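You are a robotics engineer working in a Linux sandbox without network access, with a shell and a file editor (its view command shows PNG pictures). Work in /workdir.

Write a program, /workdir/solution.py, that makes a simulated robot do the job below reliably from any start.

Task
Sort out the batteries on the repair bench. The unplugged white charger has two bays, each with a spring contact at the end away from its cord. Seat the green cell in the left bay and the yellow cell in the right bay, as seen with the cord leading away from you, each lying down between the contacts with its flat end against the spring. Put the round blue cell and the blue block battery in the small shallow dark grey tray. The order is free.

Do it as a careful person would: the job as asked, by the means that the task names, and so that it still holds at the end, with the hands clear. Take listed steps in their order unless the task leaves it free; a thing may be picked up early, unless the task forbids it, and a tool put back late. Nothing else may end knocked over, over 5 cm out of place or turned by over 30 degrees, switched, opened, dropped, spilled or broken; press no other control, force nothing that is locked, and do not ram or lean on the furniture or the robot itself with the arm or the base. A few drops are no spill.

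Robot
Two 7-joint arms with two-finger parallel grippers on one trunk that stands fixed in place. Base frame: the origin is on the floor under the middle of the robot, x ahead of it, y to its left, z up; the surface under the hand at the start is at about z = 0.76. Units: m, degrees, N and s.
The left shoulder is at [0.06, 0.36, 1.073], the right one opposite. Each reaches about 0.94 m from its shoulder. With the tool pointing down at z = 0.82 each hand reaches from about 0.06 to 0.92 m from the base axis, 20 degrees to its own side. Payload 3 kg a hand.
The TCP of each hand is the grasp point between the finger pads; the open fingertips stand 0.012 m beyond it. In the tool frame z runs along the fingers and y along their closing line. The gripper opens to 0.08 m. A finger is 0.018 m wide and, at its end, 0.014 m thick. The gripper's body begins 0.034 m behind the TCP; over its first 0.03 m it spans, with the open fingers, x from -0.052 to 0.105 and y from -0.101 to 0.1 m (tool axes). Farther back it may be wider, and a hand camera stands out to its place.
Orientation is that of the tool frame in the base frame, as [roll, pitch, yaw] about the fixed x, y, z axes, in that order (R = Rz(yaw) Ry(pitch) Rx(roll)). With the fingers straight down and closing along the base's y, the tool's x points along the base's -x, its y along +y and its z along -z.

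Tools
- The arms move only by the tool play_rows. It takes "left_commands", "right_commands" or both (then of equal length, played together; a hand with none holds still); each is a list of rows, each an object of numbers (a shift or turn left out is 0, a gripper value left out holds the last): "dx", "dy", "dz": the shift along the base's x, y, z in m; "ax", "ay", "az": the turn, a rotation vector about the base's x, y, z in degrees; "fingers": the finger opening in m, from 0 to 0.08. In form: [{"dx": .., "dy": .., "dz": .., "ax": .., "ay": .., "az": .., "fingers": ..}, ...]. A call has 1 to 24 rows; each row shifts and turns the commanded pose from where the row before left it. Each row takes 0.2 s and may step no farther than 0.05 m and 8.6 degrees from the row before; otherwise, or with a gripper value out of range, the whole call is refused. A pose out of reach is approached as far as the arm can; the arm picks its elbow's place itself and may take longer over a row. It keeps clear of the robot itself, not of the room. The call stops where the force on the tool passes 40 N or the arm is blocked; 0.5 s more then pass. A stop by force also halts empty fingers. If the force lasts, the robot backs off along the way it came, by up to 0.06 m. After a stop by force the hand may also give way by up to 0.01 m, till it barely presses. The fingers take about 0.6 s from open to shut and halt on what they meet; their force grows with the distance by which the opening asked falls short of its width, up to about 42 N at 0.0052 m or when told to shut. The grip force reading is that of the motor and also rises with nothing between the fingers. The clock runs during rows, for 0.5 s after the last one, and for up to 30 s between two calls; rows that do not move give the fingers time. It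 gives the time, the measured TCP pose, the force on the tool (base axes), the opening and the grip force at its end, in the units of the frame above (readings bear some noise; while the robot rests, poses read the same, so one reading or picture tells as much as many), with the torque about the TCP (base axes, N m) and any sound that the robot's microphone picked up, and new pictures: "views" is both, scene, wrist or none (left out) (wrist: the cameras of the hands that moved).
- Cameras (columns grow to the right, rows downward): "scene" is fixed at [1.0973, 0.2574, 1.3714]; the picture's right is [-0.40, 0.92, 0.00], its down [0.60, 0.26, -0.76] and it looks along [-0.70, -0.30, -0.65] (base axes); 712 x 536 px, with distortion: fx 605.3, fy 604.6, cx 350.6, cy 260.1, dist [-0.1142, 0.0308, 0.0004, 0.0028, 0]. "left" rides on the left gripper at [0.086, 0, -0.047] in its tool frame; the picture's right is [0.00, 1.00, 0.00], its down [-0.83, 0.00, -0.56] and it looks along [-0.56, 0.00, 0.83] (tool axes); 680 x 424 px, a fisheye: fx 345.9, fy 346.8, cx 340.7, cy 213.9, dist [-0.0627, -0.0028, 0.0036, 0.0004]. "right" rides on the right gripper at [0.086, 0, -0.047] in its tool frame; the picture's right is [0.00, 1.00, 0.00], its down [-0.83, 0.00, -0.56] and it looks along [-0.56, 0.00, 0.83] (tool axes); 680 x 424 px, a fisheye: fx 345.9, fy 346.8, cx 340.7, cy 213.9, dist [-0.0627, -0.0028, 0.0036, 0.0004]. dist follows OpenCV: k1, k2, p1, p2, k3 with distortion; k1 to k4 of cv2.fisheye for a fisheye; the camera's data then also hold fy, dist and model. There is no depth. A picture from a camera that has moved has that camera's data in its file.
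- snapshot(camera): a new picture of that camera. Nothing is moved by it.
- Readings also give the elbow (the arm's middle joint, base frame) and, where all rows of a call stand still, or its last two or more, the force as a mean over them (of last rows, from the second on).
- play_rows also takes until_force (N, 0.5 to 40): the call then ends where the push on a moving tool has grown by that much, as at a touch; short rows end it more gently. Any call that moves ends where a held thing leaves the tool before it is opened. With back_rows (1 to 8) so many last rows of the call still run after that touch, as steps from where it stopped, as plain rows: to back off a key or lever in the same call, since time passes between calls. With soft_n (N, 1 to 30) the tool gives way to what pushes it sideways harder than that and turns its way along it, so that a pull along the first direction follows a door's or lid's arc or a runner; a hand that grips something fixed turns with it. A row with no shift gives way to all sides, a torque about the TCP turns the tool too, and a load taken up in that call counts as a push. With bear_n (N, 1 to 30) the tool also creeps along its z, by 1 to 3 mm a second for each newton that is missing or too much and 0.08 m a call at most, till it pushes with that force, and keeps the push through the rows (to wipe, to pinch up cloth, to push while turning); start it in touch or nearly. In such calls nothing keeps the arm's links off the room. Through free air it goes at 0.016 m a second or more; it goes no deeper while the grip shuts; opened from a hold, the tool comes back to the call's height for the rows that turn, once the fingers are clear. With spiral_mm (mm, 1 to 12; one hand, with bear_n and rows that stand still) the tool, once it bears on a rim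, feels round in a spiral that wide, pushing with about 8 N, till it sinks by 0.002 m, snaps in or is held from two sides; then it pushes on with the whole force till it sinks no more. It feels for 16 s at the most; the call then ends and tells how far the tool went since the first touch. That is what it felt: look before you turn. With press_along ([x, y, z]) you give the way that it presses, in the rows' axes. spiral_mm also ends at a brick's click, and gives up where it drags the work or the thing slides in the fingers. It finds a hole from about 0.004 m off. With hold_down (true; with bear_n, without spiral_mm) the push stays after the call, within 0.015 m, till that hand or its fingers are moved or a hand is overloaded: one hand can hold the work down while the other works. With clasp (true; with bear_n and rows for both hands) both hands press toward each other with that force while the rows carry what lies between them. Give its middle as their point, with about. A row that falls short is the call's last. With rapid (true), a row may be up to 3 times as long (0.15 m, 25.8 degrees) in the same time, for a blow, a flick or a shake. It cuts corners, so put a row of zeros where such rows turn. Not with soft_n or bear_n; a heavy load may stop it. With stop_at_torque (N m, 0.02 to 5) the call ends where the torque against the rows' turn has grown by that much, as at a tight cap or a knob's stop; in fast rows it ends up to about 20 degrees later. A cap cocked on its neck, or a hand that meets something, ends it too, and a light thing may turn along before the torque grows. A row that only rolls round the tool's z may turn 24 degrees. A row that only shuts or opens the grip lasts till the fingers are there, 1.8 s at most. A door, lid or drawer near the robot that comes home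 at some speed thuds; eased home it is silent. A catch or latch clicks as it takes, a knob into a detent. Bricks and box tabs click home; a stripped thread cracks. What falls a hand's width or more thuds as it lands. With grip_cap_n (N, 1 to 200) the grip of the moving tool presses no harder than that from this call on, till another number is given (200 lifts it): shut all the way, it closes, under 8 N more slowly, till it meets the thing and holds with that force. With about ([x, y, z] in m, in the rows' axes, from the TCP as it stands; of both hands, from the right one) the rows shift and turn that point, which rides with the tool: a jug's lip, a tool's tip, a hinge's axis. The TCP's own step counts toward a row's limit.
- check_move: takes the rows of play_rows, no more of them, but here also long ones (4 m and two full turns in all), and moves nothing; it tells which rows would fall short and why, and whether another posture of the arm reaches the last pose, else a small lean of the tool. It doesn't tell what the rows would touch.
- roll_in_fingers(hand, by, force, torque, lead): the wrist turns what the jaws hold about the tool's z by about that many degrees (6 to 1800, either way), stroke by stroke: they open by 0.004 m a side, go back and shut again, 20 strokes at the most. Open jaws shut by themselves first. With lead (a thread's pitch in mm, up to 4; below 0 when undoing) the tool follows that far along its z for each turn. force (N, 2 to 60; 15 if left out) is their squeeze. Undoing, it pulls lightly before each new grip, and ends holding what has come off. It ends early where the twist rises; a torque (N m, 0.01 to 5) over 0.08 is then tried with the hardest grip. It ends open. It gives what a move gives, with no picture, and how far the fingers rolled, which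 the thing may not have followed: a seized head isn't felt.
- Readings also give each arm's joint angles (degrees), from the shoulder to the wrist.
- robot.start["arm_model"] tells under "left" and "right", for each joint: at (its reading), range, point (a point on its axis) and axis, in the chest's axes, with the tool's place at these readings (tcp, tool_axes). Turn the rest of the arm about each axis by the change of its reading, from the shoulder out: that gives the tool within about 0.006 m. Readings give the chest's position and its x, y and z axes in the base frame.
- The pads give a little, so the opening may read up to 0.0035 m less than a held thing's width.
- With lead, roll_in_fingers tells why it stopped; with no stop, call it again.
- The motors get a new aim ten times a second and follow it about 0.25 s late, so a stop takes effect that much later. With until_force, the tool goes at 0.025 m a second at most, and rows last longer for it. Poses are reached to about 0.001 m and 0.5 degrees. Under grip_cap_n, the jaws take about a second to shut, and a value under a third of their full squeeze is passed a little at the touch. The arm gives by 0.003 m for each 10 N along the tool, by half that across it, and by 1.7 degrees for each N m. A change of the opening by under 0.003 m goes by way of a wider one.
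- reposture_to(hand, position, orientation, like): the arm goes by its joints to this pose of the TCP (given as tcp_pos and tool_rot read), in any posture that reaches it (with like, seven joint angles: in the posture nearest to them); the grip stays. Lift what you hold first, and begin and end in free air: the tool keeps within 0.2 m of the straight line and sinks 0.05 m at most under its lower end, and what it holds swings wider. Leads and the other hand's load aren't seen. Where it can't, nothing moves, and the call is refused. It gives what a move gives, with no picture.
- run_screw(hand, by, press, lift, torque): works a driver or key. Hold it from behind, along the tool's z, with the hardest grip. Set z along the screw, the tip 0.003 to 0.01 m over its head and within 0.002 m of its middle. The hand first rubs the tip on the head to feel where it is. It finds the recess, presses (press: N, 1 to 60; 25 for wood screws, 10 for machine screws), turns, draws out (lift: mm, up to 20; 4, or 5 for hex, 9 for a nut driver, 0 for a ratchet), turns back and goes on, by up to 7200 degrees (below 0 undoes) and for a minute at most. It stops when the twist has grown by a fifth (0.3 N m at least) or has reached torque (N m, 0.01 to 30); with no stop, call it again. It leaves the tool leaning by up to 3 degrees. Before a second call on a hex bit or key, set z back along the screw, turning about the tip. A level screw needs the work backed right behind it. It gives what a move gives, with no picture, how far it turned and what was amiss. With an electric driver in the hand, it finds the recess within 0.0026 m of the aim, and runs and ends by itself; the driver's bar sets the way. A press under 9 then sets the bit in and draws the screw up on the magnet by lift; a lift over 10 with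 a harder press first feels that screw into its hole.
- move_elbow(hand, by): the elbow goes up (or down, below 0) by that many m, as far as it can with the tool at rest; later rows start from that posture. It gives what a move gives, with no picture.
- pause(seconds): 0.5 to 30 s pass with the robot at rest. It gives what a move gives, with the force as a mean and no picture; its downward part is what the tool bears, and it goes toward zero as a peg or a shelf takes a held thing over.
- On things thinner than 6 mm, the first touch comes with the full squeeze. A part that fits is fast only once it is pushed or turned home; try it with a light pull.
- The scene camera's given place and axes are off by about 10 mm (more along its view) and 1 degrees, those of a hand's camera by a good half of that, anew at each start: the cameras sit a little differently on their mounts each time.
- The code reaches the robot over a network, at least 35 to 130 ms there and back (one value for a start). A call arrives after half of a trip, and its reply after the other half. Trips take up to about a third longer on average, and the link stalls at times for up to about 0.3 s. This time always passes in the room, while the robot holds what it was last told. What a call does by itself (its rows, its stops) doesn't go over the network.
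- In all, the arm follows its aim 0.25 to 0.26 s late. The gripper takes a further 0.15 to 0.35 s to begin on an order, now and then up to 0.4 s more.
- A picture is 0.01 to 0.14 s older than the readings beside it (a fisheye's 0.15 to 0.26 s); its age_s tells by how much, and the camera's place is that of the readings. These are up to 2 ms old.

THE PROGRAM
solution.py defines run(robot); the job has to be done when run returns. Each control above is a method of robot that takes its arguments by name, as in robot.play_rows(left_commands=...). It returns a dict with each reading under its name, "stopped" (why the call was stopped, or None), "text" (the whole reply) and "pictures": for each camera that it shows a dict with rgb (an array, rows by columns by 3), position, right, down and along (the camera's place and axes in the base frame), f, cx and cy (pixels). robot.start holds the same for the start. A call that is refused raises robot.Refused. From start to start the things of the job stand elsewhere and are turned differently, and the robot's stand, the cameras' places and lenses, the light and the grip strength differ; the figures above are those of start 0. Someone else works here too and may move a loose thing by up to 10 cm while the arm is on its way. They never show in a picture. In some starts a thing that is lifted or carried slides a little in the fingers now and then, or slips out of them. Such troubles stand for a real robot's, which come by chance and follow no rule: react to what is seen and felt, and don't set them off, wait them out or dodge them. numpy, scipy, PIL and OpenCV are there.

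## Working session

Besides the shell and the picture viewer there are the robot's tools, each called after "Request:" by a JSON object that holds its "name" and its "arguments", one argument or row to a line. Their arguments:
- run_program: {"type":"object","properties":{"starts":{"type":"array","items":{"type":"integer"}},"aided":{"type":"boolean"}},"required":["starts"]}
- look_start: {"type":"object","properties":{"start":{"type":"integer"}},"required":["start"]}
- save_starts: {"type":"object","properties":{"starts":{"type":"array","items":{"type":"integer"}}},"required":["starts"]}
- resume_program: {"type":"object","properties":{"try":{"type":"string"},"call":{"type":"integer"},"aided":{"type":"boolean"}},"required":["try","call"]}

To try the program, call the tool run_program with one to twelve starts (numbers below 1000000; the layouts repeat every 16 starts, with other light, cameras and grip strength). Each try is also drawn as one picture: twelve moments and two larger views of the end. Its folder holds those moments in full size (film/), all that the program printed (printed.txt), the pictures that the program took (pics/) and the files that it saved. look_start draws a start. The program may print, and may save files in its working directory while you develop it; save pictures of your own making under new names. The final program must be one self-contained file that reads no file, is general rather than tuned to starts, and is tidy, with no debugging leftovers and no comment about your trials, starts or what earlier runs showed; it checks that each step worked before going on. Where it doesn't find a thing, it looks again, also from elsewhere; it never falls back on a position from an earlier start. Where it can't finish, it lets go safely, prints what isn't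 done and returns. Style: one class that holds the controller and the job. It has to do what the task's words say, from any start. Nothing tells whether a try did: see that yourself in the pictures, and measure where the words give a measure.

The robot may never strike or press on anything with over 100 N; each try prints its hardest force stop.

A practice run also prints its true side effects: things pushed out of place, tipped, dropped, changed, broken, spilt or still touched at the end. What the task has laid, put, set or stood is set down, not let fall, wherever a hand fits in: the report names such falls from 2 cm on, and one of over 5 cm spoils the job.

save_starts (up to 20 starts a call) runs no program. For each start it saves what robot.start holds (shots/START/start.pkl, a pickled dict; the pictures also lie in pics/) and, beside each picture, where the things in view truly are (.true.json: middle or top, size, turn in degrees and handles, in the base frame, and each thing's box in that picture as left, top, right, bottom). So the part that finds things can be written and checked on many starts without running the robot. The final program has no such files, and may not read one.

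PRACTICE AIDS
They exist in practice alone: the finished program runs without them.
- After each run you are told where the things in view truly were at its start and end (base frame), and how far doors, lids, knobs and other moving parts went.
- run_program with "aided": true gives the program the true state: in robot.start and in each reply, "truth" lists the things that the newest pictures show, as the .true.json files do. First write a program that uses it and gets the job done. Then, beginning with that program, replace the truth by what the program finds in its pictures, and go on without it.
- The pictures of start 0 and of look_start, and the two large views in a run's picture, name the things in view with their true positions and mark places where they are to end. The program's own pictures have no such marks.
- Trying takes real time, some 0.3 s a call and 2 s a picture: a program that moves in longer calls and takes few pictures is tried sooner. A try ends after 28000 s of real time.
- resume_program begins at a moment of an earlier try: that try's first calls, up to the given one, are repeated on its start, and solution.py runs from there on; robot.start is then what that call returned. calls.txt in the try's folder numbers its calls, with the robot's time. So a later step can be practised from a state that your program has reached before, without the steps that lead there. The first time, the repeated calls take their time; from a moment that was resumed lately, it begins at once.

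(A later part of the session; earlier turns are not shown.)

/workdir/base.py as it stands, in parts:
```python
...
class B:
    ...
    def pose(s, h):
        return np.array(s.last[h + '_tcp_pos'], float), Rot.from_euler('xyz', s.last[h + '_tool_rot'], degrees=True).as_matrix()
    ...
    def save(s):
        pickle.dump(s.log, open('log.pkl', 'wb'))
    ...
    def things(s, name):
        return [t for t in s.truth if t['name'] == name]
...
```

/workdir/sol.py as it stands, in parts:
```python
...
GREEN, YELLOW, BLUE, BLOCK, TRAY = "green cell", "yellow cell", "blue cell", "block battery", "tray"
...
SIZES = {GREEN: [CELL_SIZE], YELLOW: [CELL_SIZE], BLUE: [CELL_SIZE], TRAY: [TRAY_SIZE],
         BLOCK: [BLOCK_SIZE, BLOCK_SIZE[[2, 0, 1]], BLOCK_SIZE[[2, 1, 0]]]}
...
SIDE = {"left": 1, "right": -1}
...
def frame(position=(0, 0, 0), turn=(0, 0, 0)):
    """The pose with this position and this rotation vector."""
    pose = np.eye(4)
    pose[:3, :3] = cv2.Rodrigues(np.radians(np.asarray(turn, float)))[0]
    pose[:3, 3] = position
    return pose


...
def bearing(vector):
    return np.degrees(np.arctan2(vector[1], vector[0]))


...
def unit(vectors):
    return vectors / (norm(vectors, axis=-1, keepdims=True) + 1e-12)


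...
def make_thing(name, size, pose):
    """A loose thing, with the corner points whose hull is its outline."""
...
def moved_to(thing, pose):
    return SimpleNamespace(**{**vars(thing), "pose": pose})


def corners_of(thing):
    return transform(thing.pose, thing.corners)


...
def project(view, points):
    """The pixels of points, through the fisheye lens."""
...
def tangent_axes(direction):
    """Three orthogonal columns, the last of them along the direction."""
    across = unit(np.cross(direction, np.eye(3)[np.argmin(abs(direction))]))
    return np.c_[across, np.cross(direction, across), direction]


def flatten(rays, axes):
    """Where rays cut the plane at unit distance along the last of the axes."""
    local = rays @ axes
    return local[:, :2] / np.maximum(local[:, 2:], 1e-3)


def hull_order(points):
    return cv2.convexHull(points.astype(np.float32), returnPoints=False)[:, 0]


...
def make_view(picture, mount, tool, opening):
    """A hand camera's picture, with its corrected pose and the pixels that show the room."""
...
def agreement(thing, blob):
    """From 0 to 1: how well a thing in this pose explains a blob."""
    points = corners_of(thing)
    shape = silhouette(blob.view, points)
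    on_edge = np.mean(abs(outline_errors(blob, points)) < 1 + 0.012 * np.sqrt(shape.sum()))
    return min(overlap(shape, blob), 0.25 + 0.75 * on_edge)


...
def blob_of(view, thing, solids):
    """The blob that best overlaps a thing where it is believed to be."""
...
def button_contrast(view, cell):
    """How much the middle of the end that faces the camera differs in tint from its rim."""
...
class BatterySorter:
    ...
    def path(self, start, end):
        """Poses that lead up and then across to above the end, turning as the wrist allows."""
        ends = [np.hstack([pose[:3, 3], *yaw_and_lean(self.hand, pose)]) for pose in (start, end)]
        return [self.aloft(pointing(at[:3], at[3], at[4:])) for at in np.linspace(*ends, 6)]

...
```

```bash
                self.travel(poses[0])
        except self.setbacks as setback:
            print(f"While making room: {setback}.")
        try:
            if self.held:
                self.feel(raised(self.tool, BENCH_Z - self.tool[2, 3]), force=3, step=2 * MM)
                self.release()
            self.move(self.aloft(self.tool))
        except self.setbacks as setback:
            print(f"While letting go: {setback}.")

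    # -------- the job

    def is_in_place(self, thing):
        if thing.name in BAY_Y:
            offset = inv(in_bay(self.charger, thing.name, 0, CELL_RADIUS, 0)) @ thing.pose
            return (thing.name in self.pressed_home and abs(offset[0, 0]) > 0.993
                    and (abs(offset[:3, 3]) < np.array([3, 3.5, 2.5]) * MM).all())
        if TRAY not in self.things:
            raise RuntimeError("the tray is no longer where it was")
        corners = transform(inv(self.things[TRAY].pose), corners_of(thing))
        return ((abs(corners[:, :2]) < TRAY_INSIDE + 2.5 * MM).all() and tilt_of(thing.pose) < 8
                and corners[:, 2].min() < TRAY_FLOOR_Z + 4 * MM)

    def settle(self, name):
        """Works on one battery until it is seen in its place.

        Tells whether it is there, and whether it already was at the first look.
        """
        for attempt in range(ATTEMPTS):
            try:
                if self.charger is None:
                    self.find_charger()
                tray = self.things.get(TRAY)
                if name not in BAY_Y and (not tray or tray.trust < WELL_TRUSTED):
                    self.locate(TRAY)
                thing = self.locate(name)
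                if self.is_in_place(thing):
                    return True, attempt == 0
                self.pick_up(thing)
                self.deliver(to_goal=True)
            except self.setbacks as setback:
                print(f"The {name}: {setback}.")
                self.let_go_safely()
        return False, False

    def do_job(self):
        self.hand = "left"
        self.use("right")
        for _ in range(ROUNDS):
            results = {name: self.settle(name) for name in ORDER}
            if all(untouched for _, untouched in results.values()):
                break
        self.park()
        undone = [name for name, (done, _) in results.items() if not done]
        print(f"Not done: {', '.join(undone)}." if undone else "All four batteries are in place.")


def run(robot):
    BatterySorter(robot).do_job()
E
python - <<'E'
s=open('/workdir/p1_vision.py').read()
s=s.replace("from itertools import product","from itertools import islice, product")
s=s.replace('''CELLS = (GREEN''','''CHARGER, BENCH = "charger", "bench"
CELLS = (GREEN''')
s=s.replace('''first = itemgetter(0)
''','''# The job. A station is the x and y that the left hand points at, its yaw and its distance;
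# those for calibration are in the charger's frame. The right hand mirrors them.
ORDER = (BLUE, BLOCK, GREEN, YELLOW)
ROUNDS, ATTEMPTS = 4, 6
SURVEY_STATIONS = (((0.62, 0.1, 0, 0.22), (0.42, 0.16, 0, 0.24)),
                   ((0.56, 0.38, 0, 0.22), (0.76, 0.3, 180, 0.2), (0.78, 0.02, 180, 0.18)),
                   ((0.74, 0.1, 90, 0.15), (0.52, 0.02, 90, 0.17), (0.5, 0.3, 180, 0.17)))
CALIBRATION_STATIONS = ((0, 0.05, 0, 0.16), (0.02, -0.02, 0, 0.07), (-0.05, 0.01, 90, 0.08),
                        (0, 0.07, 180, 0.08), (0, 0, 170, 0.06))
PITCHES = (0, -12, 12, -20, 20, -28, 28, -35, 35)
GRIP_DEPTH = 6 * MM
RELEASE_GAP = 10 * MM
ENTRY_Z, ENTRY_TILT = 11 * MM, 17

first = itemgetter(0)
''')
s=s.replace("TRAVEL_Z = BENCH_Z + 0.06\n","TRAVEL_Z = BENCH_Z + 0.06\nEASY_SPAN = 0.74\nPARKING = np.array([0.34, 0.49, 1.06])\nROWS_PER_CALL = 24\nREACH_CHECKS = 12\n")
s=s.replace("CONVINCING = 0.72","UNCALIBRATED = (0.02, 0.02, 0.01, 1, 1, 5)\nCONVINCING = 0.72")
open('/workdir/p1_vision.py','w').write(s)
E
cat > dev.py <<'E'


# ======== development recorder (never part of the final file)
import pickle as _pk, time as _time, traceback as _tb, copy as _copy
_LOG = []
def _p(pose):
    return f"({pose[0,3]*1000:.1f},{pose[1,3]*1000:.1f},{pose[2,3]*1000:.1f} yaw {bearing(pose[:,0]):.1f} el {np.degrees(np.arcsin(np.clip(pose[2,0],-1,1))):.1f})"
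def _wrap(name, after=None, before=None):
    inner = getattr(BatterySorter, name)
    def outer(self, *a, **k):
        if before: before(self, *a, **k)
        r = inner(self, *a, **k)
        if after: after(self, r, *a, **k)
        return r
    setattr(BatterySorter, name, outer)
def _say(self, *a): print(f"  [{self.readings['time']:.0f}s v{len(_LOG)-1} c{self.robot.n} {self.hand[0]}]", *a)
def _view(self, v):
    _LOG.append(dict(picture={k: x for k, x in v.picture.items() if k != 'rgb'}, hand=self.hand, tool=self.tool, opening=self.opening,
                     mount=self.mounts[self.hand], charger=self.charger, things=_copy.deepcopy(self.things), held=_copy.deepcopy(self.held),
                     truth=self.robot.truth, where=[f.name for f in _tb.extract_stack() if f.name in vars(BatterySorter)], call=self.robot.n))
_wrap('take_view', _view)
_wrap('calibrate', lambda s, r: _say(s, 'mount', np.round(s.mounts[s.hand][:3,3]*1000,1), np.round(difference(np.eye(4), s.mounts[s.hand])[1],2), 'charger', _p(s.charger)))
_wrap('inspect', lambda s, r, g: _say(s, 'inspect', g.name, r and _p(r.pose) or ('FAILED', _p(g.pose))))
_wrap('choose_grasp', lambda s, r, t: _say(s, 'grasp cost', round(r.cost,2), 'open', round(r.opening,3), 'grip', _p(inv(r.tool) @ t.pose)))
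_wrap('measure_grip', lambda s, r, v: _say(s, '  held', s._b, '->', _p(s.held.pose)), lambda s, v: setattr(s, '_b', _p(s.held.pose)))
_wrap('choose_route', lambda s, r, *a, **k: r[0].goal == BENCH and _say(s, '  route', r[0].goal, _p(r[0].poses[-1])))
_wrap('release', None, lambda s: _say(s, 'release', _p(s.carried.pose), 'F', s.readings[s.hand + '_ft_force'], s.held.name in BAY_Y and s.charger is not None and _p(inv(s.charger) @ s.carried.pose) or ''))
_wrap('press_home', lambda s, r, n: _say(s, 'pressed tip z', round(transform(s.tool, FINGER_POINTS[FINGER_POINTS[:,1]==0])[:,2].min()*1000,1), 'F', s.readings[s.hand + '_ft_force']))
class _Robot:
    def __init__(s, r): s.r = r; s.start = r.start; s.Refused = r.Refused; s.truth = None; s.n = 0; s.t = {}
    def __getattr__(s, name):
        def call(**k):
            t = _time.time(); o = getattr(s.r, name)(**k); s.n += 1; s.t[name] = s.t.get(name, 0) + _time.time() - t
            if name == 'snapshot': s.truth = o.get('truth')
            if name == 'check_move' and 'every row' not in o['text']: print('   check:', o['text'][:200].replace('\n', ' '))
            if name == 'play_rows':
                ex = [k for k in o if k not in s.start and 'mean force' not in k and 'joints allow' not in k]
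                if ex: print('   c', s.n, 'EXTRA', {k: o[k] for k in ex})
                if o['stopped'] and 'as much as was asked' not in o['stopped']: print('   c', s.n, 'STOP', o['stopped'])
            return o
        return call
_run = run
def run(robot):
    r = _Robot(robot); t = _time.time()
    try: _run(r)
    finally:
        _pk.dump(_LOG, open('log.pkl', 'wb'))
        print('views', len(_LOG), 'calls', r.n, 'real', round(_time.time() - t), {k: round(v) for k, v in r.t.items()})
E
cat > mk.sh <<'E'
#!/bin/sh
# mk.sh [dev]
cd /workdir
if [ "$1" = dev ]; then cat p1_vision.py p2_job.py dev.py > solution.py; else cat p1_vision.py p2_job.py > solution.py; fi
cat p1_vision.py p2_job.py > sol.py
python -c "import solution"
E
chmod +x mk.sh; sed -i 's/ROUNDS, ATTEMPTS = 4, 6/ROUNDS, ATTEMPTS = 1, 3/' p1_vision.py; ./mk.sh dev; wc -l sol.py
```

```text
/dev/vda        252G  1.8G   80G   3% /
1247 sol.py
```

Request:
{"name": "run_program", "arguments": {
  "starts": [0],
  "aided": true
}}

```text
start 0: the program ran to its end; ended at 1153 s after 708 calls; force stops 0; side effects: none; picture: runs/008_start0/film.png
truly, at the start (base frame, m): rechargeable cell middle [0.717, 0.187, 0.767], turned -129.0 degrees; left charger bay top [0.758, -0.025, 0.786], turned -90.0 degrees; rechargeable cell middle [0.71, -0.18, 0.767], turned -90.0 degrees; right charger bay top [0.758, -0.075, 0.786], turned -90.0 degrees; rechargeable cell middle [0.632, -0.185, 0.767], turned 111.0 degrees; cell tray top [0.477, 0.128, 0.764], turned -35.0 degrees; block battery middle [0.654, 0.119, 0.784], turned -179.0 degrees; right spring contact middle [0.733, -0.075, 0.793], slid to -0.0 (shut 0.0, open 0.005); cell tray middle [0.477, 0.128, 0.766], turned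 -35.0 degrees; left spring contact middle [0.733, -0.025, 0.793], slid to -0.0 (shut 0.0, open 0.005); battery charger middle [0.78, -0.05, 0.779], turned -90.0 degrees; lesson disc middle [0.895, -0.395, 0.761], turned -50.0 degrees; music disc middle [0.95, -0.265, 0.761], turned -90.0 degrees; tool drawer middle [0.58, 0.285, 0.623], slid to 0.0 (shut 0.0, open 0.32); lead drawer middle [0.58, -0.385, 0.623], slid to 0.0 (shut 0.0, open 0.32); pliers middle [0.774, 0.525, 0.768], turned -62.0 degrees
truly, at the end (base frame, m): rechargeable cell middle [0.543, -0.001, 0.767], turned -90.0 degrees; left charger bay top [0.758, -0.025, 0.786], turned -90.0 degrees; rechargeable cell middle [0.612, -0.003, 0.767], turned 86.0 degrees; right charger bay top [0.758, -0.075, 0.786], turned -90.0 degrees; rechargeable cell middle [0.632, -0.185, 0.767], turned 111.0 degrees; cell tray top [0.477, 0.128, 0.764], turned -35.0 degrees; block battery middle [0.654, 0.119, 0.784], turned -179.0 degrees
truly, parts that move: right spring contact slides from 0 (shut) to 5 (open) mm: -0 at the start, -0 to -0 on the way, -0 at the end; left spring contact slides from 0 (shut) to 5 (open) mm: -0 at the start, -0 to -0 on the way, -0 at the end; tool drawer slides from 0 (shut) to 320 (open) mm: 0 at the start, 0 to 0 on the way, 0 at the end; lead drawer slides from 0 (shut) to 320 (open) mm: 0 at the start, 0 to 0 on the way, 0 at the end; disc player lid turns from 0 (shut) to 95 (open) degrees: -0 at the start, -0 to -0 on the way, -0 at the end; heat knob turns from 0 (shut) to 270 (open) degrees: 0 at the start, 0 to 0 on the way, 0 at the end; soldering station switch turns from -12 (shut) to 12 (open) degrees: -12 at the start, -12 to -12 on the way, -12 at the end;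 disc player play key slides from 0 (shut) to 2 (open) mm: -0 at the start, -0 to -0 on the way, -0 at the end
s v144 c648 r] inspect yellow cell (659.4,-63.5,767.1 yaw 166.9 el 0.0)
   check: right hand would fall short: row 13, 14, 15 (row 13: joint 1 at its end (1 is at the shoulder); short by 0.015 m and 29.0 degrees; another posture of the arm reaches the last pose)
   check: right hand would fall short: row 13, 14, 15, 16 (row 13: joint 1 at its end (1 is at the shoulder); short by 0.022 m and 38.0 degrees; another posture of the arm reaches the last pose)
  [1070s v144 c651 r] grasp cost 3.82 open 0.025 grip (-6.7,0.0,7.0 yaw -0.0 el 20.0)
  [1084s v146 c664 r]   held (-7.4,0.0,8.0 yaw 0.0 el 20.2) -> (-8.3,-0.0,8.7 yaw -0.1 el 17.6)
  [1095s v147 c670 r]   held (-8.3,-0.0,8.7 yaw -0.1 el 17.6) -> (-7.8,2.3,11.4 yaw -6.3 el 16.5)
   check: right hand would fall short: row 7, 8 (row 7: joint 1 at its end (1 is at the shoulder); short by 0.006 m and 0.0 degrees; another posture of the arm reaches the last pose)
  [1095s v147 c672 r]   route bench (580.0,0.0,767.1 yaw 0.1 el 0.0)
The yellow cell: it slipped out of the fingers.
   c 674 EXTRA {'stopped in row 1 (right hand)': 'the held thing left the tool; the commanded pose is now the measured one'}
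   c 674 STOP stopped in row 1 (right hand): the held thing left the tool; the commanded pose is now the measured one
While letting go: the arm was stopped: stopped in row 1 (right hand): the held thing left the tool; the commanded pose is now the measured one.
  [1124s v150 c687 r] inspect yellow cell (615.1,2.6,767.1 yaw -5.7 el 0.0)
   check: right hand would fall short: row 13, 14, 15 (row 13: joint 1 at its end (1 is at the shoulder); short by 0.01 m and 1.0 degrees; another posture of the arm reaches the last pose)
   check: right hand would fall short: row 13, 14, 15 (row 13: joint 1 at its end (1 is at the shoulder); short by 0.011 m and 1.0 degrees; another posture of the arm reaches the last pose)
  [1124s v150 c690 r] grasp cost 1.43 open 0.034 grip (-0.0,0.0,8.9 yaw -0.0 el 20.0)
  [1145s v152 c704 r]   held (-0.4,0.0,8.7 yaw 0.0 el 19.9) -> (-1.3,-0.9,19.7 yaw -177.1 el 14.6)
   c 706 EXTRA {'stopped in row 9 (right hand)': 'the held thing left the tool; the commanded pose is now the measured one'}
   c 706 STOP stopped in row 9 (right hand): the held thing left the tool; the commanded pose is now the measured one
The yellow cell: it slipped out of the fingers.
Not done: blue cell, block battery, green cell, yellow cell.
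views 153 calls 708 real 954 {'play_rows': 740, 'snapshot': 147, 'check_move': 16}
```

```bash
cd /workdir && cut -c1-210 runs/008_start0/printed.txt | head -75; ls runs/008_start0/pics | head -20
```

```text
  [27s v6 c22 r] mount [ 3.3  1.5 -2.6] [ 0.32 -0.18 -0.54] charger (757.9,-50.1,786.0 yaw 0.0 el 0.0)
  [38s v8 c29 r] inspect tray (476.9,128.5,766.0 yaw -34.8 el 0.0)
  [54s v10 c37 r] inspect blue cell ('FAILED', '(631.8,-185.8,767.1 yaw 20.3 el 0.0)')
  [68s v12 c45 r] inspect blue cell ('FAILED', '(631.8,-185.5,767.1 yaw 20.9 el 0.0)')
  [87s v15 c56 r] inspect blue cell ('FAILED', '(633.5,-184.3,767.1 yaw 21.0 el 0.0)')
  [107s v18 c67 r] inspect blue cell ('FAILED', '(632.4,-184.7,767.1 yaw 20.1 el 0.0)')
  [135s v21 c80 r] inspect blue cell ('FAILED', '(631.3,-184.3,767.1 yaw 21.3 el 0.0)')
  [191s v31 c115 l] mount [ 1.5 -0.  -2.2] [-0.27  0.22 -0.29] charger (757.9,-50.1,786.0 yaw 0.2 el 0.0)
  [202s v33 c122 l] inspect blue cell ('FAILED', '(631.5,-185.4,767.1 yaw 21.3 el 0.0)')
   c 128 EXTRA {'right hand out of reach, approached as far as the arm can': 'row 10 (row 10: joint 1 at its end (1 is at the shoulder); short by 0.02 m and 0.0 degrees)'}
   c 135 EXTRA {'left hand out of reach, approached as far as the arm can': 'row 24 (row 24: the arm is stretched; short by 0.023 m and 4.0 degrees)'}
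   c 136 EXTRA {'left hand out of reach, approached as far as the arm can': 'row 1 (row 1: the arm is stretched; short by 0.034 m and 6.0 degrees)'}
   c 139 EXTRA {'left hand out of reach, approached as far as the arm can': 'row 2 (row 2: the arm is stretched; short by 0.003 m and 3.0 degrees)'}
   c 140 EXTRA {'left hand out of reach, approached as far as the arm can': 'row 1 (row 1: the arm is stretched; short by 0.003 m and 3.0 degrees)'}
  [238s v38 c142 l] inspect blue cell ('FAILED', '(922.3,-216.8,767.1 yaw 31.9 el 0.0)')
The blue cell: the blue cell is not to be seen.
  [300s v45 c172 r] inspect blue cell ('FAILED', '(631.8,-185.1,767.1 yaw 21.2 el 0.0)')
  [315s v47 c180 r] inspect blue cell ('FAILED', '(631.8,-185.5,767.1 yaw 21.1 el 0.0)')
  [334s v50 c191 r] inspect blue cell ('FAILED', '(632.4,-184.7,767.1 yaw 21.0 el 0.0)')
  [368s v54 c207 r] inspect blue cell ('FAILED', '(633.0,-183.6,767.1 yaw 22.0 el 0.0)')
  [416s v61 c234 l] inspect blue cell ('FAILED', '(631.7,-185.3,767.1 yaw 21.3 el 0.0)')
  [450s v64 c249 l] inspect blue cell ('FAILED', '(638.5,-183.1,767.1 yaw 19.8 el 0.0)')
   c 252 EXTRA {'right hand out of reach, approached as far as the arm can': 'row 1 (row 1: joint 1 at its end (1 is at the shoulder); short by 0.007 m and 2.0 degrees)'}
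   c 259 EXTRA {'left hand out of reach, approached as far as the arm can': 'row 24 (row 24: the arm is stretched; short by 0.022 m and 4.0 degrees)'}
   c 260 EXTRA {'left hand out of reach, approached as far as the arm can': 'row 1 (row 1: the arm is stretched; short by 0.035 m and 6.0 degrees)'}
   c 263 EXTRA {'left hand out of reach, approached as far as the arm can': 'row 2 (row 2: the arm is stretched; short by 0.003 m and 3.0 degrees)'}
   c 264 EXTRA {'left hand out of reach, approached as far as the arm can': 'row 1 (row 1: the arm is stretched; short by 0.003 m and 3.0 degrees)'}
  [483s v68 c266 l] inspect blue cell ('FAILED', '(922.9,-216.7,767.1 yaw 31.0 el 0.0)')
  [494s v70 c273 l] inspect blue cell ('FAILED', '(635.3,-184.0,767.1 yaw 20.5 el 0.0)')
The blue cell: the blue cell is not to be seen.
  [550s v77 c302 r] inspect blue cell ('FAILED', '(631.8,-185.1,767.1 yaw 21.2 el 0.0)')
  [565s v79 c310 r] inspect blue cell ('FAILED', '(631.8,-185.4,767.1 yaw 21.0 el 0.0)')
  [584s v82 c321 r] inspect blue cell ('FAILED', '(633.7,-184.3,767.1 yaw 20.7 el 0.0)')
  [615s v86 c337 r] inspect blue cell ('FAILED', '(633.9,-184.2,767.1 yaw 21.3 el 0.0)')
  [641s v89 c350 r] inspect blue cell ('FAILED', '(632.6,-181.5,767.1 yaw 20.0 el 0.0)')
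  [660s v92 c361 r] inspect blue cell ('FAILED', '(631.8,-185.1,767.1 yaw 21.0 el 0.0)')
   c 365 EXTRA {'right hand out of reach, approached as far as the arm can': 'row 10 (row 10: joint 1 at its end (1 is at the shoulder); short by 0.021 m and 0.0 degrees)'}
   c 395 EXTRA {'left hand out of reach, approached as far as the arm can': 'row 24 (row 24: the arm is stretched; short by 0.019 m and 3.0 degrees)'}
   c 396 EXTRA {'left hand out of reach, approached as far as the arm can': 'row 1 (row 1: the arm is stretched; short by 0.035 m and 6.0 degrees)'}
   c 399 EXTRA {'left hand out of reach, approached as far as the arm can': 'row 2 (row 2: the arm is stretched; short by 0.003 m and 3.0 degrees)'}
   c 400 EXTRA {'left hand out of reach, approached as far as the arm can': 'row 1 (row 1: the arm is stretched; short by 0.003 m and 3.0 degrees)'}
  [730s v103 c402 l] inspect blue cell ('FAILED', '(921.6,-216.8,767.1 yaw 34.5 el 0.0)')
  [741s v105 c409 l] inspect blue cell ('FAILED', '(634.7,-184.2,767.1 yaw 20.5 el 0.0)')
The blue cell: the blue cell is not to be seen.
  [780s v109 c427 l] inspect block battery (651.8,118.9,781.7 yaw 0.9 el -16.3)
  [780s v109 c428 l] grasp cost 0.71 open 0.038 grip (1.6,0.0,13.4 yaw 180.0 el 20.0)
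The block battery: it is no longer where it was.
  [803s v112 c443 l] inspect block battery ('FAILED', '(654.9,119.7,782.8 yaw 3.3 el 0.0)')
  [818s v114 c451 l] inspect block battery (651.8,119.0,782.0 yaw 0.7 el -16.8)
  [818s v114 c452 l] grasp cost 0.68 open 0.038 grip (1.6,0.0,13.4 yaw 180.0 el 20.0)
The block battery: it is no longer where it was.
  [841s v117 c467 l] inspect block battery (651.3,118.8,782.5 yaw 0.9 el -19.1)
  [841s v117 c468 l] grasp cost 0.58 open 0.038 grip (1.6,0.0,13.4 yaw -180.0 el 20.0)
The block battery: it is no longer where it was.
  [865s v120 c483 l] inspect green cell (717.7,186.7,767.1 yaw 140.9 el 0.0)
  [865s v120 c484 l] grasp cost 3.67 open 0.034 grip (13.0,0.0,13.6 yaw -0.0 el 20.0)
  [878s v122 c497 l]   held (13.3,0.0,13.6 yaw 0.0 el 19.8) -> (12.1,0.8,15.6 yaw -179.8 el -18.4)
  [878s v122 c498 l]   route bench (540.0,0.0,767.1 yaw -0.2 el 0.0)
  [885s v123 c502 l]   held (12.1,0.8,15.6 yaw -179.8 el -18.4) -> (12.1,0.4,15.7 yaw -179.7 el -18.3)
  [885s v123 c503 l]   route bench (580.0,0.0,767.1 yaw -0.2 el 0.0)
  [890s v124 c507 l]   held (12.1,0.4,15.7 yaw -179.7 el -18.3) -> (11.9,0.1,16.2 yaw -179.9 el -18.9)
  [890s v124 c508 l]   route bench (580.0,0.0,767.1 yaw -0.2 el 0.0)
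   c 513 EXTRA {'stopped in row 9 (left hand)': "the force on the tool changed by as much as was asked; the commanded pose now lies on the row's line, as far along as the tool got"}
  [898s v124 c513 l] release (579.7,0.2,764.9 yaw -0.5 el 0.1) F [0.2, 0.6, 0.3] (-177.8,49.3,-21.1 yaw -0.3 el 0.1)
  [919s v126 c524 r] inspect green cell (578.7,-0.0,767.1 yaw 179.3 el 0.0)
   check: right hand would fall short: row 12, 13, 14, 15, 16, 17 (row 12: joint 1 at its end (1 is at the shoulder); short by 0.034 m and 36.0 degrees; another posture of the arm reaches the last pose)
   check: right hand would fall short: row 12, 13, 14, 15, 16 (row 12: joint 1 at its end (1 is at the shoulder); short by 0.034 m and 36.0 degrees; another posture of the arm reaches the last pose)
  [919s v126 c527 r] grasp cost 1.83 open 0.034 grip (-0.0,0.0,10.0 yaw -0.0 el 28.0)
  [934s v128 c540 r]   held (-0.0,0.0,10.2 yaw 0.0 el 28.3) -> (-2.8,-0.2,13.4 yaw 179.8 el -29.7)
  [934s v128 c541 r]   route bench (540.0,0.0,767.1 yaw -0.2 el 0.0)
  [939s v129 c545 r]   held (-2.8,-0.2,13.4 yaw 179.8 el -29.7) -> (-2.4,-0.3,13.4 yaw -179.9 el -28.4)
   check: right hand would fall short: row 7 (row 7: joint 1, 2 at its end (1 is at the shoulder); short by 0.01 m and 0.0 degrees; another posture of the arm reaches the last pose)
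  [939s v129 c547 r]   route bench (540.0,-40.0,767.1 yaw -0.2 el 0.0)
  [944s v130 c551 r]   held (-2.4,-0.3,13.4 yaw -179.9 el -28.4) -> (-2.8,-0.3,13.3 yaw -179.9 el -28.9)
  [944s v130 c552 r]   route bench (540.0,0.0,767.1 yaw -0.2 el 0.0)
000_left.json
000_left.png
000_right.json
000_right.png
000_scene.json
000_scene.png
005_right.json
005_right.png
008_right.json
008_right.png
012_right.json
012_right.png
015_right.json
015_right.png
019_right.json
019_right.png
023_right.json
023_right.png
026_right.json
026_right.png
```

View /workdir/runs/008_start0/film.png

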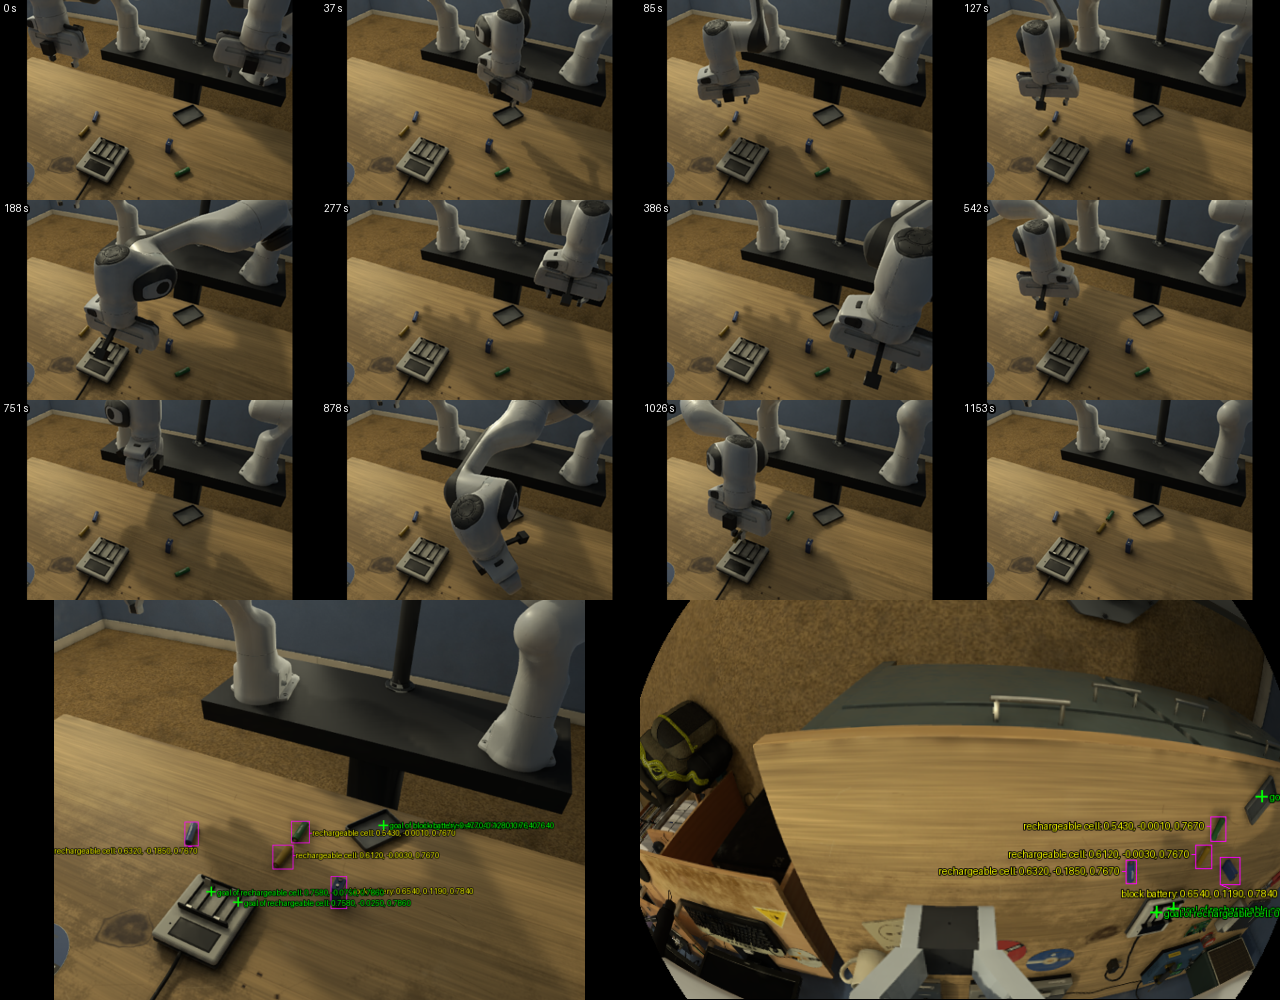

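```bash
cd /workdir && cat > rl.py <<'E'
"""offline helpers: load recorded views"""
import pickle, glob, os, sys
from PIL import Image
from sol import *
import sol
def P(pose): return f"({pose[0,3]*1000:.1f},{pose[1,3]*1000:.1f},{pose[2,3]*1000:.1f} yaw {bearing(pose[:,0]):.1f} el {np.degrees(np.arcsin(np.clip(pose[2,0],-1,1))):.1f})"
def load(run):
    d=glob.glob(f'/workdir/runs/{int(run):03d}_*')[0]
    L=pickle.load(open(d+'/log.pkl','rb'))
    fs=sorted((f for f in glob.glob(d+'/pics/*.png') if not os.path.basename(f).startswith('000_')),key=lambda f:int(os.path.basename(f).split('_')[0]))
    assert len(fs)==len(L),(len(fs),len(L))
    for l,f in zip(L,fs): l['file']=f
    for h in SIDE:
        m=[l['mount'] for l in L if l['hand']==h and l['mount'] is not None]
        for l in L:
            if l['hand']==h: l['final_mount']=m[-1] if m else None
    return L
def V(l,final=False):
    p=dict(l['picture']); p['rgb']=np.array(Image.open(l['file']).convert('RGB'))
    return make_view(p,l['final_mount' if final else 'mount'],l['tool'],l['opening'])
def truths(l):
    """true things in this view (names by colour)"""
    out=[]
    for t in l['truth'] or []:
        if t['name']=='rechargeable cell': out.append(('cell',frame(t['centre'],(0,0,t['yaw']+90)),t))
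        if t['name']=='block battery': out.append((BLOCK,frame(t['centre'],(0,0,t['yaw'])),t))
        if t['name']=='cell tray' and 'centre' in t: out.append((TRAY,frame(t['centre'],(0,0,t['yaw'])),t))
    return out
def crop(view,things=(),blobs=(),centre=None,half=70,out=340,mask=None,gain=1.0,marks=()):
    if centre is None: centre=project(view,things[0].pose[:3,3])
    s=out/(2*half); x0,y0=centre[0]-half,centre[1]-half
    M=np.array([[s,0,-x0*s],[0,s,-y0*s]])
    rgb=np.clip(view.rgb*gain,0,255).astype(np.uint8)
    if mask is not None: rgb=rgb.copy(); rgb[mask]=rgb[mask]//2+np.array([127,0,127],np.uint8)
    im=cv2.warpAffine(rgb,M,(out,out),flags=cv2.INTER_CUBIC)
    f=lambda p:np.round(((np.asarray(p)-(x0,y0))*s)*16).astype(np.int32)
    for c in cv2.findContours(view.clear.astype(np.uint8),cv2.RETR_LIST,cv2.CHAIN_APPROX_NONE)[0]: cv2.polylines(im,[f(c[:,0])],True,(0,255,255),1,cv2.LINE_AA,4)
    for t in things:
        pts=corners_of(t); rays=pts-view.pose[:3,3]
        rim=pts[hull_order(flatten(rays,tangent_axes(unit(rays.mean(0)))))]
        rim=np.linspace(rim,np.roll(rim,-1,0),6,endpoint=False,axis=1).reshape(-1,3)
        cv2.polylines(im,[f(project(view,rim))],True,(255,0,0),1,cv2.LINE_AA,4)
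    for b in blobs:
        if b is None: continue
        for p in project(view,view.pose[:3,3]+np.c_[b.edge,np.ones(len(b.edge))]@b.axes.T): cv2.circle(im,tuple(map(int,f(p))),14,(255,255,255),-1,cv2.LINE_AA,4)
    for p in marks: cv2.circle(im,tuple(map(int,f(p))),14,(255,0,255),-1,cv2.LINE_AA,4)
    return im
def sheet(ims,cols=4,name='v/a.png',labels=None):
    ims=list(ims)
    if labels:
        for i,t in zip(ims,labels): cv2.putText(i,str(t),(3,12),0,0.42,(255,255,0),1,cv2.LINE_AA)
    while len(ims)%cols: ims.append(np.zeros_like(ims[0]))
    Image.fromarray(np.vstack([np.hstack(ims[i:i+cols]) for i in range(0,len(ims),cols)])).save(name)
E
cat > t2.py <<'E'
from rl import *
L=load(8); ims=[];lab=[]
T={BLUE:frame((.632,-.185,.7671),(0,0,201)),BLOCK:frame((.654,.119,.7828),(0,0,1)),GREEN:frame((.717,.187,.7671),(0,0,-39))}
for i,n in ((9,BLUE),(10,BLUE),(108,BLOCK),(109,BLOCK),(119,GREEN),(120,GREEN),(122,None),(128,None),(146,None),(147,None),(152,None),(151,YELLOW)):
    l=L[i]; v=V(l)
    t=(make_thing(n,SIZES[n][0],T[n]) if n in T else l['things'][n]) if n else moved_to(l['held'],l['tool']@l['held'].pose)
    b=blob_of(v,t,{})
    ims.append(crop(v,[t],[b],half=75 if n in(BLUE,GREEN) else 110,gain=1.4)); lab.append(f"{i} {b and agreement(t,b):.2f} {button_contrast(v,t):.2f}")
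sheet(ims,labels=lab)
E
python t2.py
```

```text
(no output)
```

View /workdir/v/a.png

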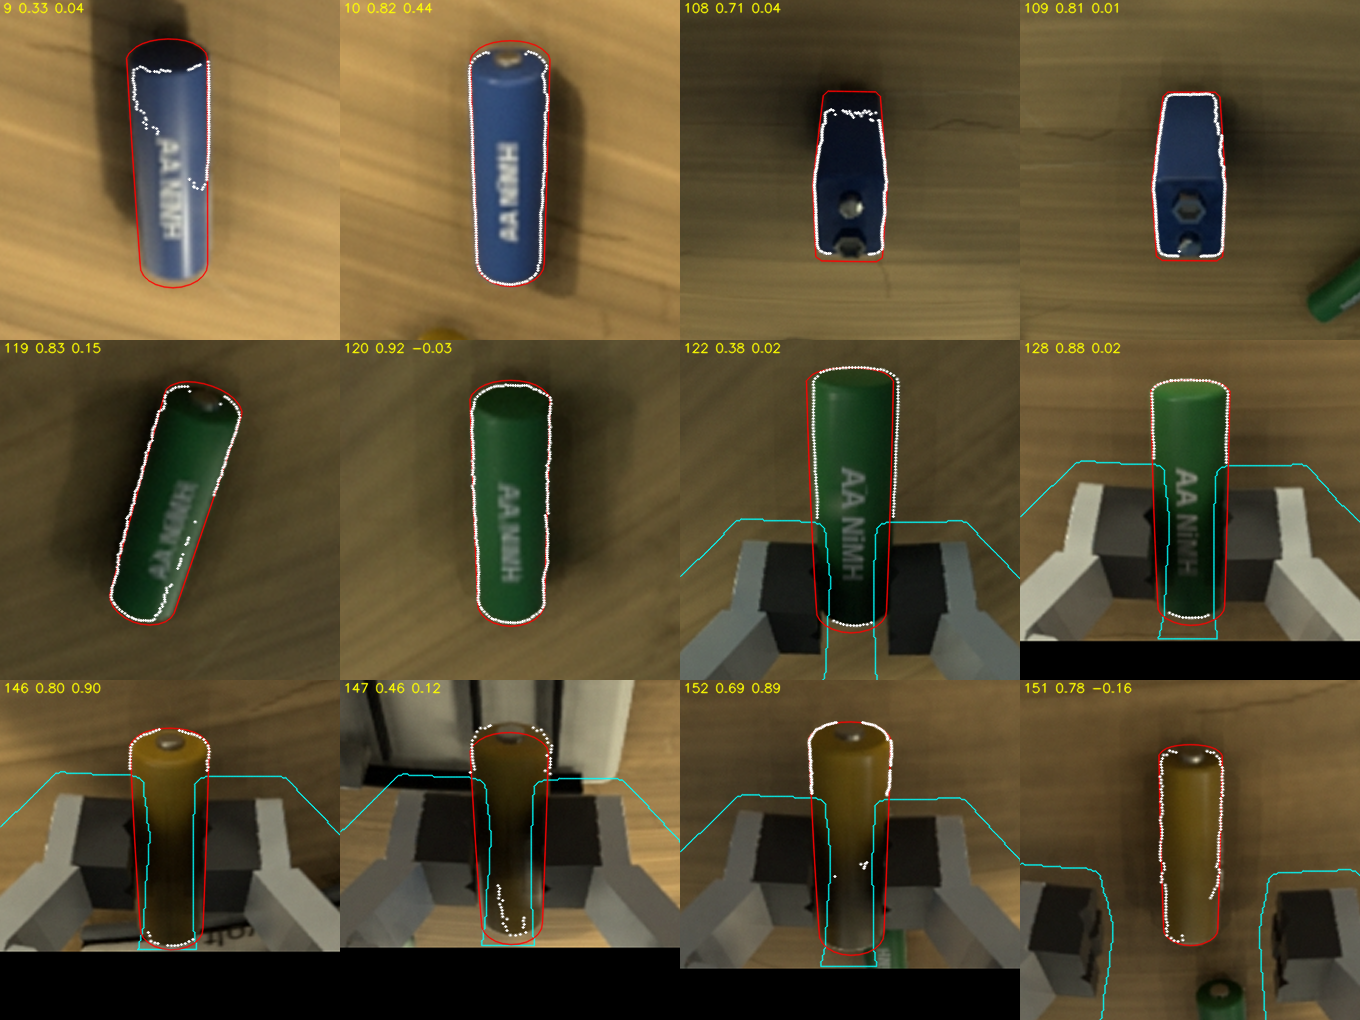

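```bash
cd /workdir && python - <<'E'
import pickle
d=pickle.load(open('shots/0/start.pkl','rb'))
for h in ('left','right'):
    m=d['arm_model'][h]
    print(h, m if not isinstance(m,dict) else {k:v for k,v in m.items() if k!='joints'})
    for j in m.get('joints',[]): print('  ',j)
E
cut -c1-200 runs/008_start0/printed.txt | sed -n '76,96p'; sed -n '660,676p;700,708p' runs/008_start0/calls.txt | cut -c1-150
```

```text
left {'at': [5.24, -11.81, 4.57, 141.87, 1.22, 49.91, 8.91], 'range': [[-164.0, 164.0], [-99.0, 99.0], [-164.0, 164.0], [6.0, 174.0], [-164.0, 164.0], [-33.0, 179.0], [-209.0, 119.0]], 'point': [[0.06, 0.36, 0.0], [0.06, 0.36, 0.0], [-0.0044, 0.3659, 0.3093], [0.0752, 0.352, 0.3261], [0.4176, 0.2965, 0.142], [0.4176, 0.2965, 0.142], [0.5045, 0.2828, 0.035]], 'axis': [[0.0, 0.0, -1.0], [0.0913, 0.9958, 0.0], [0.2038, -0.0187, -0.9788], [0.1686, 0.9856, 0.0163], [-0.7558, 0.1186, 0.6439], [0.155, 0.9879, -0.0001], [0.0, 0.0001, 1.0]], 'slides': [False, False, False, False, False, False, False], 'tcp': [0.5045, 0.2828, -0.065], 'tool_axes': [[-1.0, 0.0002, 0.0], [0.0002, 1.0, -0.0001], [0.0, -0.0001, -1.0]]}
right {'at': [5.61, 12.23, 5.01, 112.86, -1.29, 54.97, 11.26], 'range': [[-164.0, 164.0], [-99.0, 99.0], [-164.0, 164.0], [6.0, 174.0], [-164.0, 164.0], [-33.0, 179.0], [-209.0, 119.0]], 'point': [[0.06, -0.36, 0.0], [0.06, -0.36, 0.0], [0.1266, -0.3535, 0.3088], [0.2058, -0.3384, 0.2914], [0.561, -0.2697, 0.1385], [0.561, -0.2697, 0.1385], [0.6473, -0.2525, 0.0315]], 'axis': [[0.0, 0.0, 1.0], [-0.0978, 0.9952, 0.0], [0.2108, 0.0207, 0.9773], [-0.1823, 0.9831, 0.0185], [0.8031, 0.1597, -0.5741], [-0.195, 0.9808, 0.0], [-0.0001, 0.0, -1.0]], 'slides': [False, False, False, False, False, False, False], 'tcp': [0.6473, -0.2525, -0.0685], 'tool_axes': [[-1.0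, 0.0002, 0.0001], [0.0002, 1.0, 0.0], [-0.0001, 0.0, -1.0]]}
  [949s v131 c556 r]   held (-2.8,-0.3,13.3 yaw -179.9 el -28.9) -> (-2.6,-0.0,12.9 yaw -179.8 el -28.3)
  [949s v131 c557 r]   route bench (540.0,0.0,767.1 yaw -0.2 el 0.0)
   c 562 EXTRA {'stopped in row 10 (right hand)': "the force on the tool changed by as much as was asked; the commanded pose now lies on the row's line, as far along as the tool got"}
  [957s v131 c562 r] release (539.9,-0.1,763.4 yaw -0.4 el 0.2) F [-0.5, 0.6, 0.6] (-217.6,48.8,-22.6 yaw -0.2 el 0.2)
  [975s v133 c573 r] inspect green cell (538.7,-0.6,767.1 yaw 179.8 el 0.0)
   check: right hand would fall short: row 12, 13, 14, 15, 16, 17 (row 12: joint 1 at its end (1 is at the shoulder); short by 0.007 m and 7.0 degrees; another posture of the arm reaches the last pose
   check: right hand would fall short: row 12, 13, 14, 15, 16 (row 12: joint 1 at its end (1 is at the shoulder); short by 0.006 m and 6.0 degrees; another posture of the arm reaches the last pose)
  [975s v133 c576 r] grasp cost 1.83 open 0.034 grip (0.0,0.0,10.0 yaw -0.0 el 28.0)
  [988s v135 c587 r]   held (-0.2,0.0,9.8 yaw 0.0 el 28.3) -> (-3.0,-0.1,12.6 yaw 179.9 el -28.4)
  [988s v135 c588 r]   route bench (580.0,0.0,767.1 yaw -0.2 el 0.0)
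   c 589 EXTRA {'stopped in row 7 (right hand)': 'the held thing left the tool; the commanded pose is now the measured one'}
   c 589 STOP stopped in row 7 (right hand): the held thing left the tool; the commanded pose is now the measured one
The green cell: it slipped out of the fingers.
  [1007s v137 c599 r] inspect yellow cell (710.4,-180.1,767.1 yaw -0.1 el 0.0)
   check: right hand would fall short: row 13, 14, 15 (row 13: joint 1 at its end (1 is at the shoulder); short by 0.007 m and 1.0 degrees; another posture of the arm reaches the last pose)
   check: right hand would fall short: row 13, 14, 15 (row 13: joint 1 at its end (1 is at the shoulder); short by 0.007 m and 1.0 degrees; another posture of the arm reaches the last pose)
  [1007s v137 c602 r] grasp cost 1.43 open 0.034 grip (0.0,0.0,8.9 yaw 180.0 el 20.0)
  [1022s v139 c615 r]   held (0.3,0.0,8.8 yaw -180.0 el 20.1) -> (-0.3,-0.0,17.1 yaw -180.0 el 34.2)
  [1027s v140 c620 r]   held (-0.3,-0.0,17.1 yaw -180.0 el 34.2) -> (-15.2,-0.8,32.5 yaw 179.8 el 36.3)
  [1031s v141 c625 r]   held (-15.2,-0.8,32.5 yaw 179.8 el 36.3) -> (-13.0,-0.0,33.1 yaw 174.3 el 41.7)
  [1042s v142 c633 r]   held (-13.0,-0.0,33.1 yaw 174.3 el 41.7) -> (-0.1,1.0,30.0 yaw 171.1 el 62.4)
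660 1081.4 s play_rows
661 1082.5 s play_rows
662 1083.5 s play_rows
663 1084.2 s play_rows
664 1084.3 s snapshot
665 1084.7 s check_move
666 1090.0 s play_rows
667 1093.2 s play_rows
668 1093.9 s play_rows
669 1094.6 s play_rows
670 1094.7 s snapshot
671 1095.2 s check_move
672 1095.4 s check_move
673 1099.2 s play_rows
674 1099.9 s play_rows
675 1105.2 s play_rows
676 1106.2 s play_rows
700 1141.7 s play_rows
701 1143.0 s play_rows
702 1144.0 s play_rows
703 1144.7 s play_rows
704 1144.7 s snapshot
705 1145.1 s check_move
706 1147.3 s play_rows
707 1148.0 s play_rows
708 1152.8 s play_rows
```

```bash
cd /workdir && cut -c1-200 runs/008_start0/printed.txt | sed -n '97,103p'; cat > t2.py <<'E'
from rl import *
L=load(8); ims=[];lab=[]
for i in (134,135,138,139,140,141,142,145):
    l=L[i]; v=V(l)
    ims.append(crop(v,[],[],centre=(345,310),half=110,gain=1.4)); lab.append(f"{i} w {l['opening']}")
    print(i,l['call'],l['opening'],[ (P(inv(l['tool'])@p),t['tilt'],t['foot_top_z']) for n,p,t in truths(l) if n=='cell' and norm(p[:3,3]-l['tool'][:3,3])<0.05])
for i in (122,123,124,128,129,130,131,146,147,152):
    l=L[i]
    print(i,l['call'],l['opening'],[ (P(inv(l['tool'])@p),t['tilt'],t['foot_top_z']) for n,p,t in truths(l) if n=='cell' and norm(p[:3,3]-l['tool'][:3,3])<0.05])
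sheet(ims,labels=lab)
E
python t2.py
```

```text
The yellow cell: it did not go between the contacts.
While making room: there is no place to put it.
   c 636 EXTRA {'stopped in row 2 (right hand)': "the force on the tool changed by as much as was asked; the commanded pose now lies on the row's line, as far along as the tool got"}
  [1050s v142 c636 r] release (746.2,-72.8,794.8 yaw 1.3 el -20.9) F [0.1, -0.5, -0.1] (-11.8,-22.6,8.8 yaw 1.3 el -20.9)
  [1070s v144 c648 r] inspect yellow cell (659.4,-63.5,767.1 yaw 166.9 el 0.0)
   check: right hand would fall short: row 13, 14, 15 (row 13: joint 1 at its end (1 is at the shoulder); short by 0.015 m and 29.0 degrees; another posture of the arm reaches the last pose)
   check: right hand would fall short: row 13, 14, 15, 16 (row 13: joint 1 at its end (1 is at the shoulder); short by 0.022 m and 38.0 degrees; another posture of the arm reaches the last pose)
134 581 0.0342 [('(-13.0,0.0,37.3 yaw 179.7 el -27.8)', 0, [0.76, 0.774])]
135 587 0.0127 [('(0.1,-0.4,9.8 yaw 179.6 el -28.3)', 0, [0.795, 0.809])]
138 607 0.0341 [('(10.7,-0.2,37.6 yaw -179.9 el 20.0)', 0, [0.76, 0.774])]
139 615 0.0126 [('(0.7,0.3,9.0 yaw 179.8 el 20.1)', 0, [0.795, 0.809])]
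140 620 0.0126 [('(0.7,0.2,8.3 yaw 179.7 el 17.1)', 3, [0.834, 0.851])]
141 625 0.0126 [('(0.7,-0.3,8.7 yaw 180.0 el 19.2)', 1, [0.845, 0.859])]
142 633 0.0126 [('(0.8,0.3,9.4 yaw 179.4 el 41.6)', 22, [0.794, 0.825])]
145 656 0.025 [('(-17.8,0.3,35.8 yaw -179.2 el -19.9)', 165, [0.759, 0.776])]
122 497 0.0129 [('(14.0,0.2,13.5 yaw -179.5 el -19.8)', 1, [0.796, 0.81])]
123 502 0.0129 [('(14.0,0.5,13.5 yaw -179.9 el -18.3)', 2, [0.801, 0.816])]
124 507 0.0129 [('(13.8,0.1,14.0 yaw -179.9 el -18.3)', 2, [0.801, 0.817])]
128 540 0.013 [('(0.5,0.0,10.6 yaw -179.8 el -28.3)', 1, [0.795, 0.809])]
129 545 0.013 [('(0.7,-0.4,11.0 yaw 179.4 el -29.6)', 1, [0.805, 0.82])]
130 551 0.013 [('(0.4,0.1,10.7 yaw 180.0 el -28.4)', 1, [0.804, 0.818])]
131 556 0.013 [('(0.9,0.5,11.2 yaw 179.7 el -29.0)', 1, [0.803, 0.818])]
146 664 0.0129 [('(-5.2,-0.5,8.5 yaw -179.0 el -20.2)', 166, [0.793, 0.81])]
147 670 0.0124 [('(-4.6,-0.2,9.0 yaw -177.9 el -0.8)', 162, [0.819, 0.848])]
152 704 0.0126 [('(1.4,0.3,8.9 yaw 1.9 el 19.9)', 84, [0.794, 0.81])]
```

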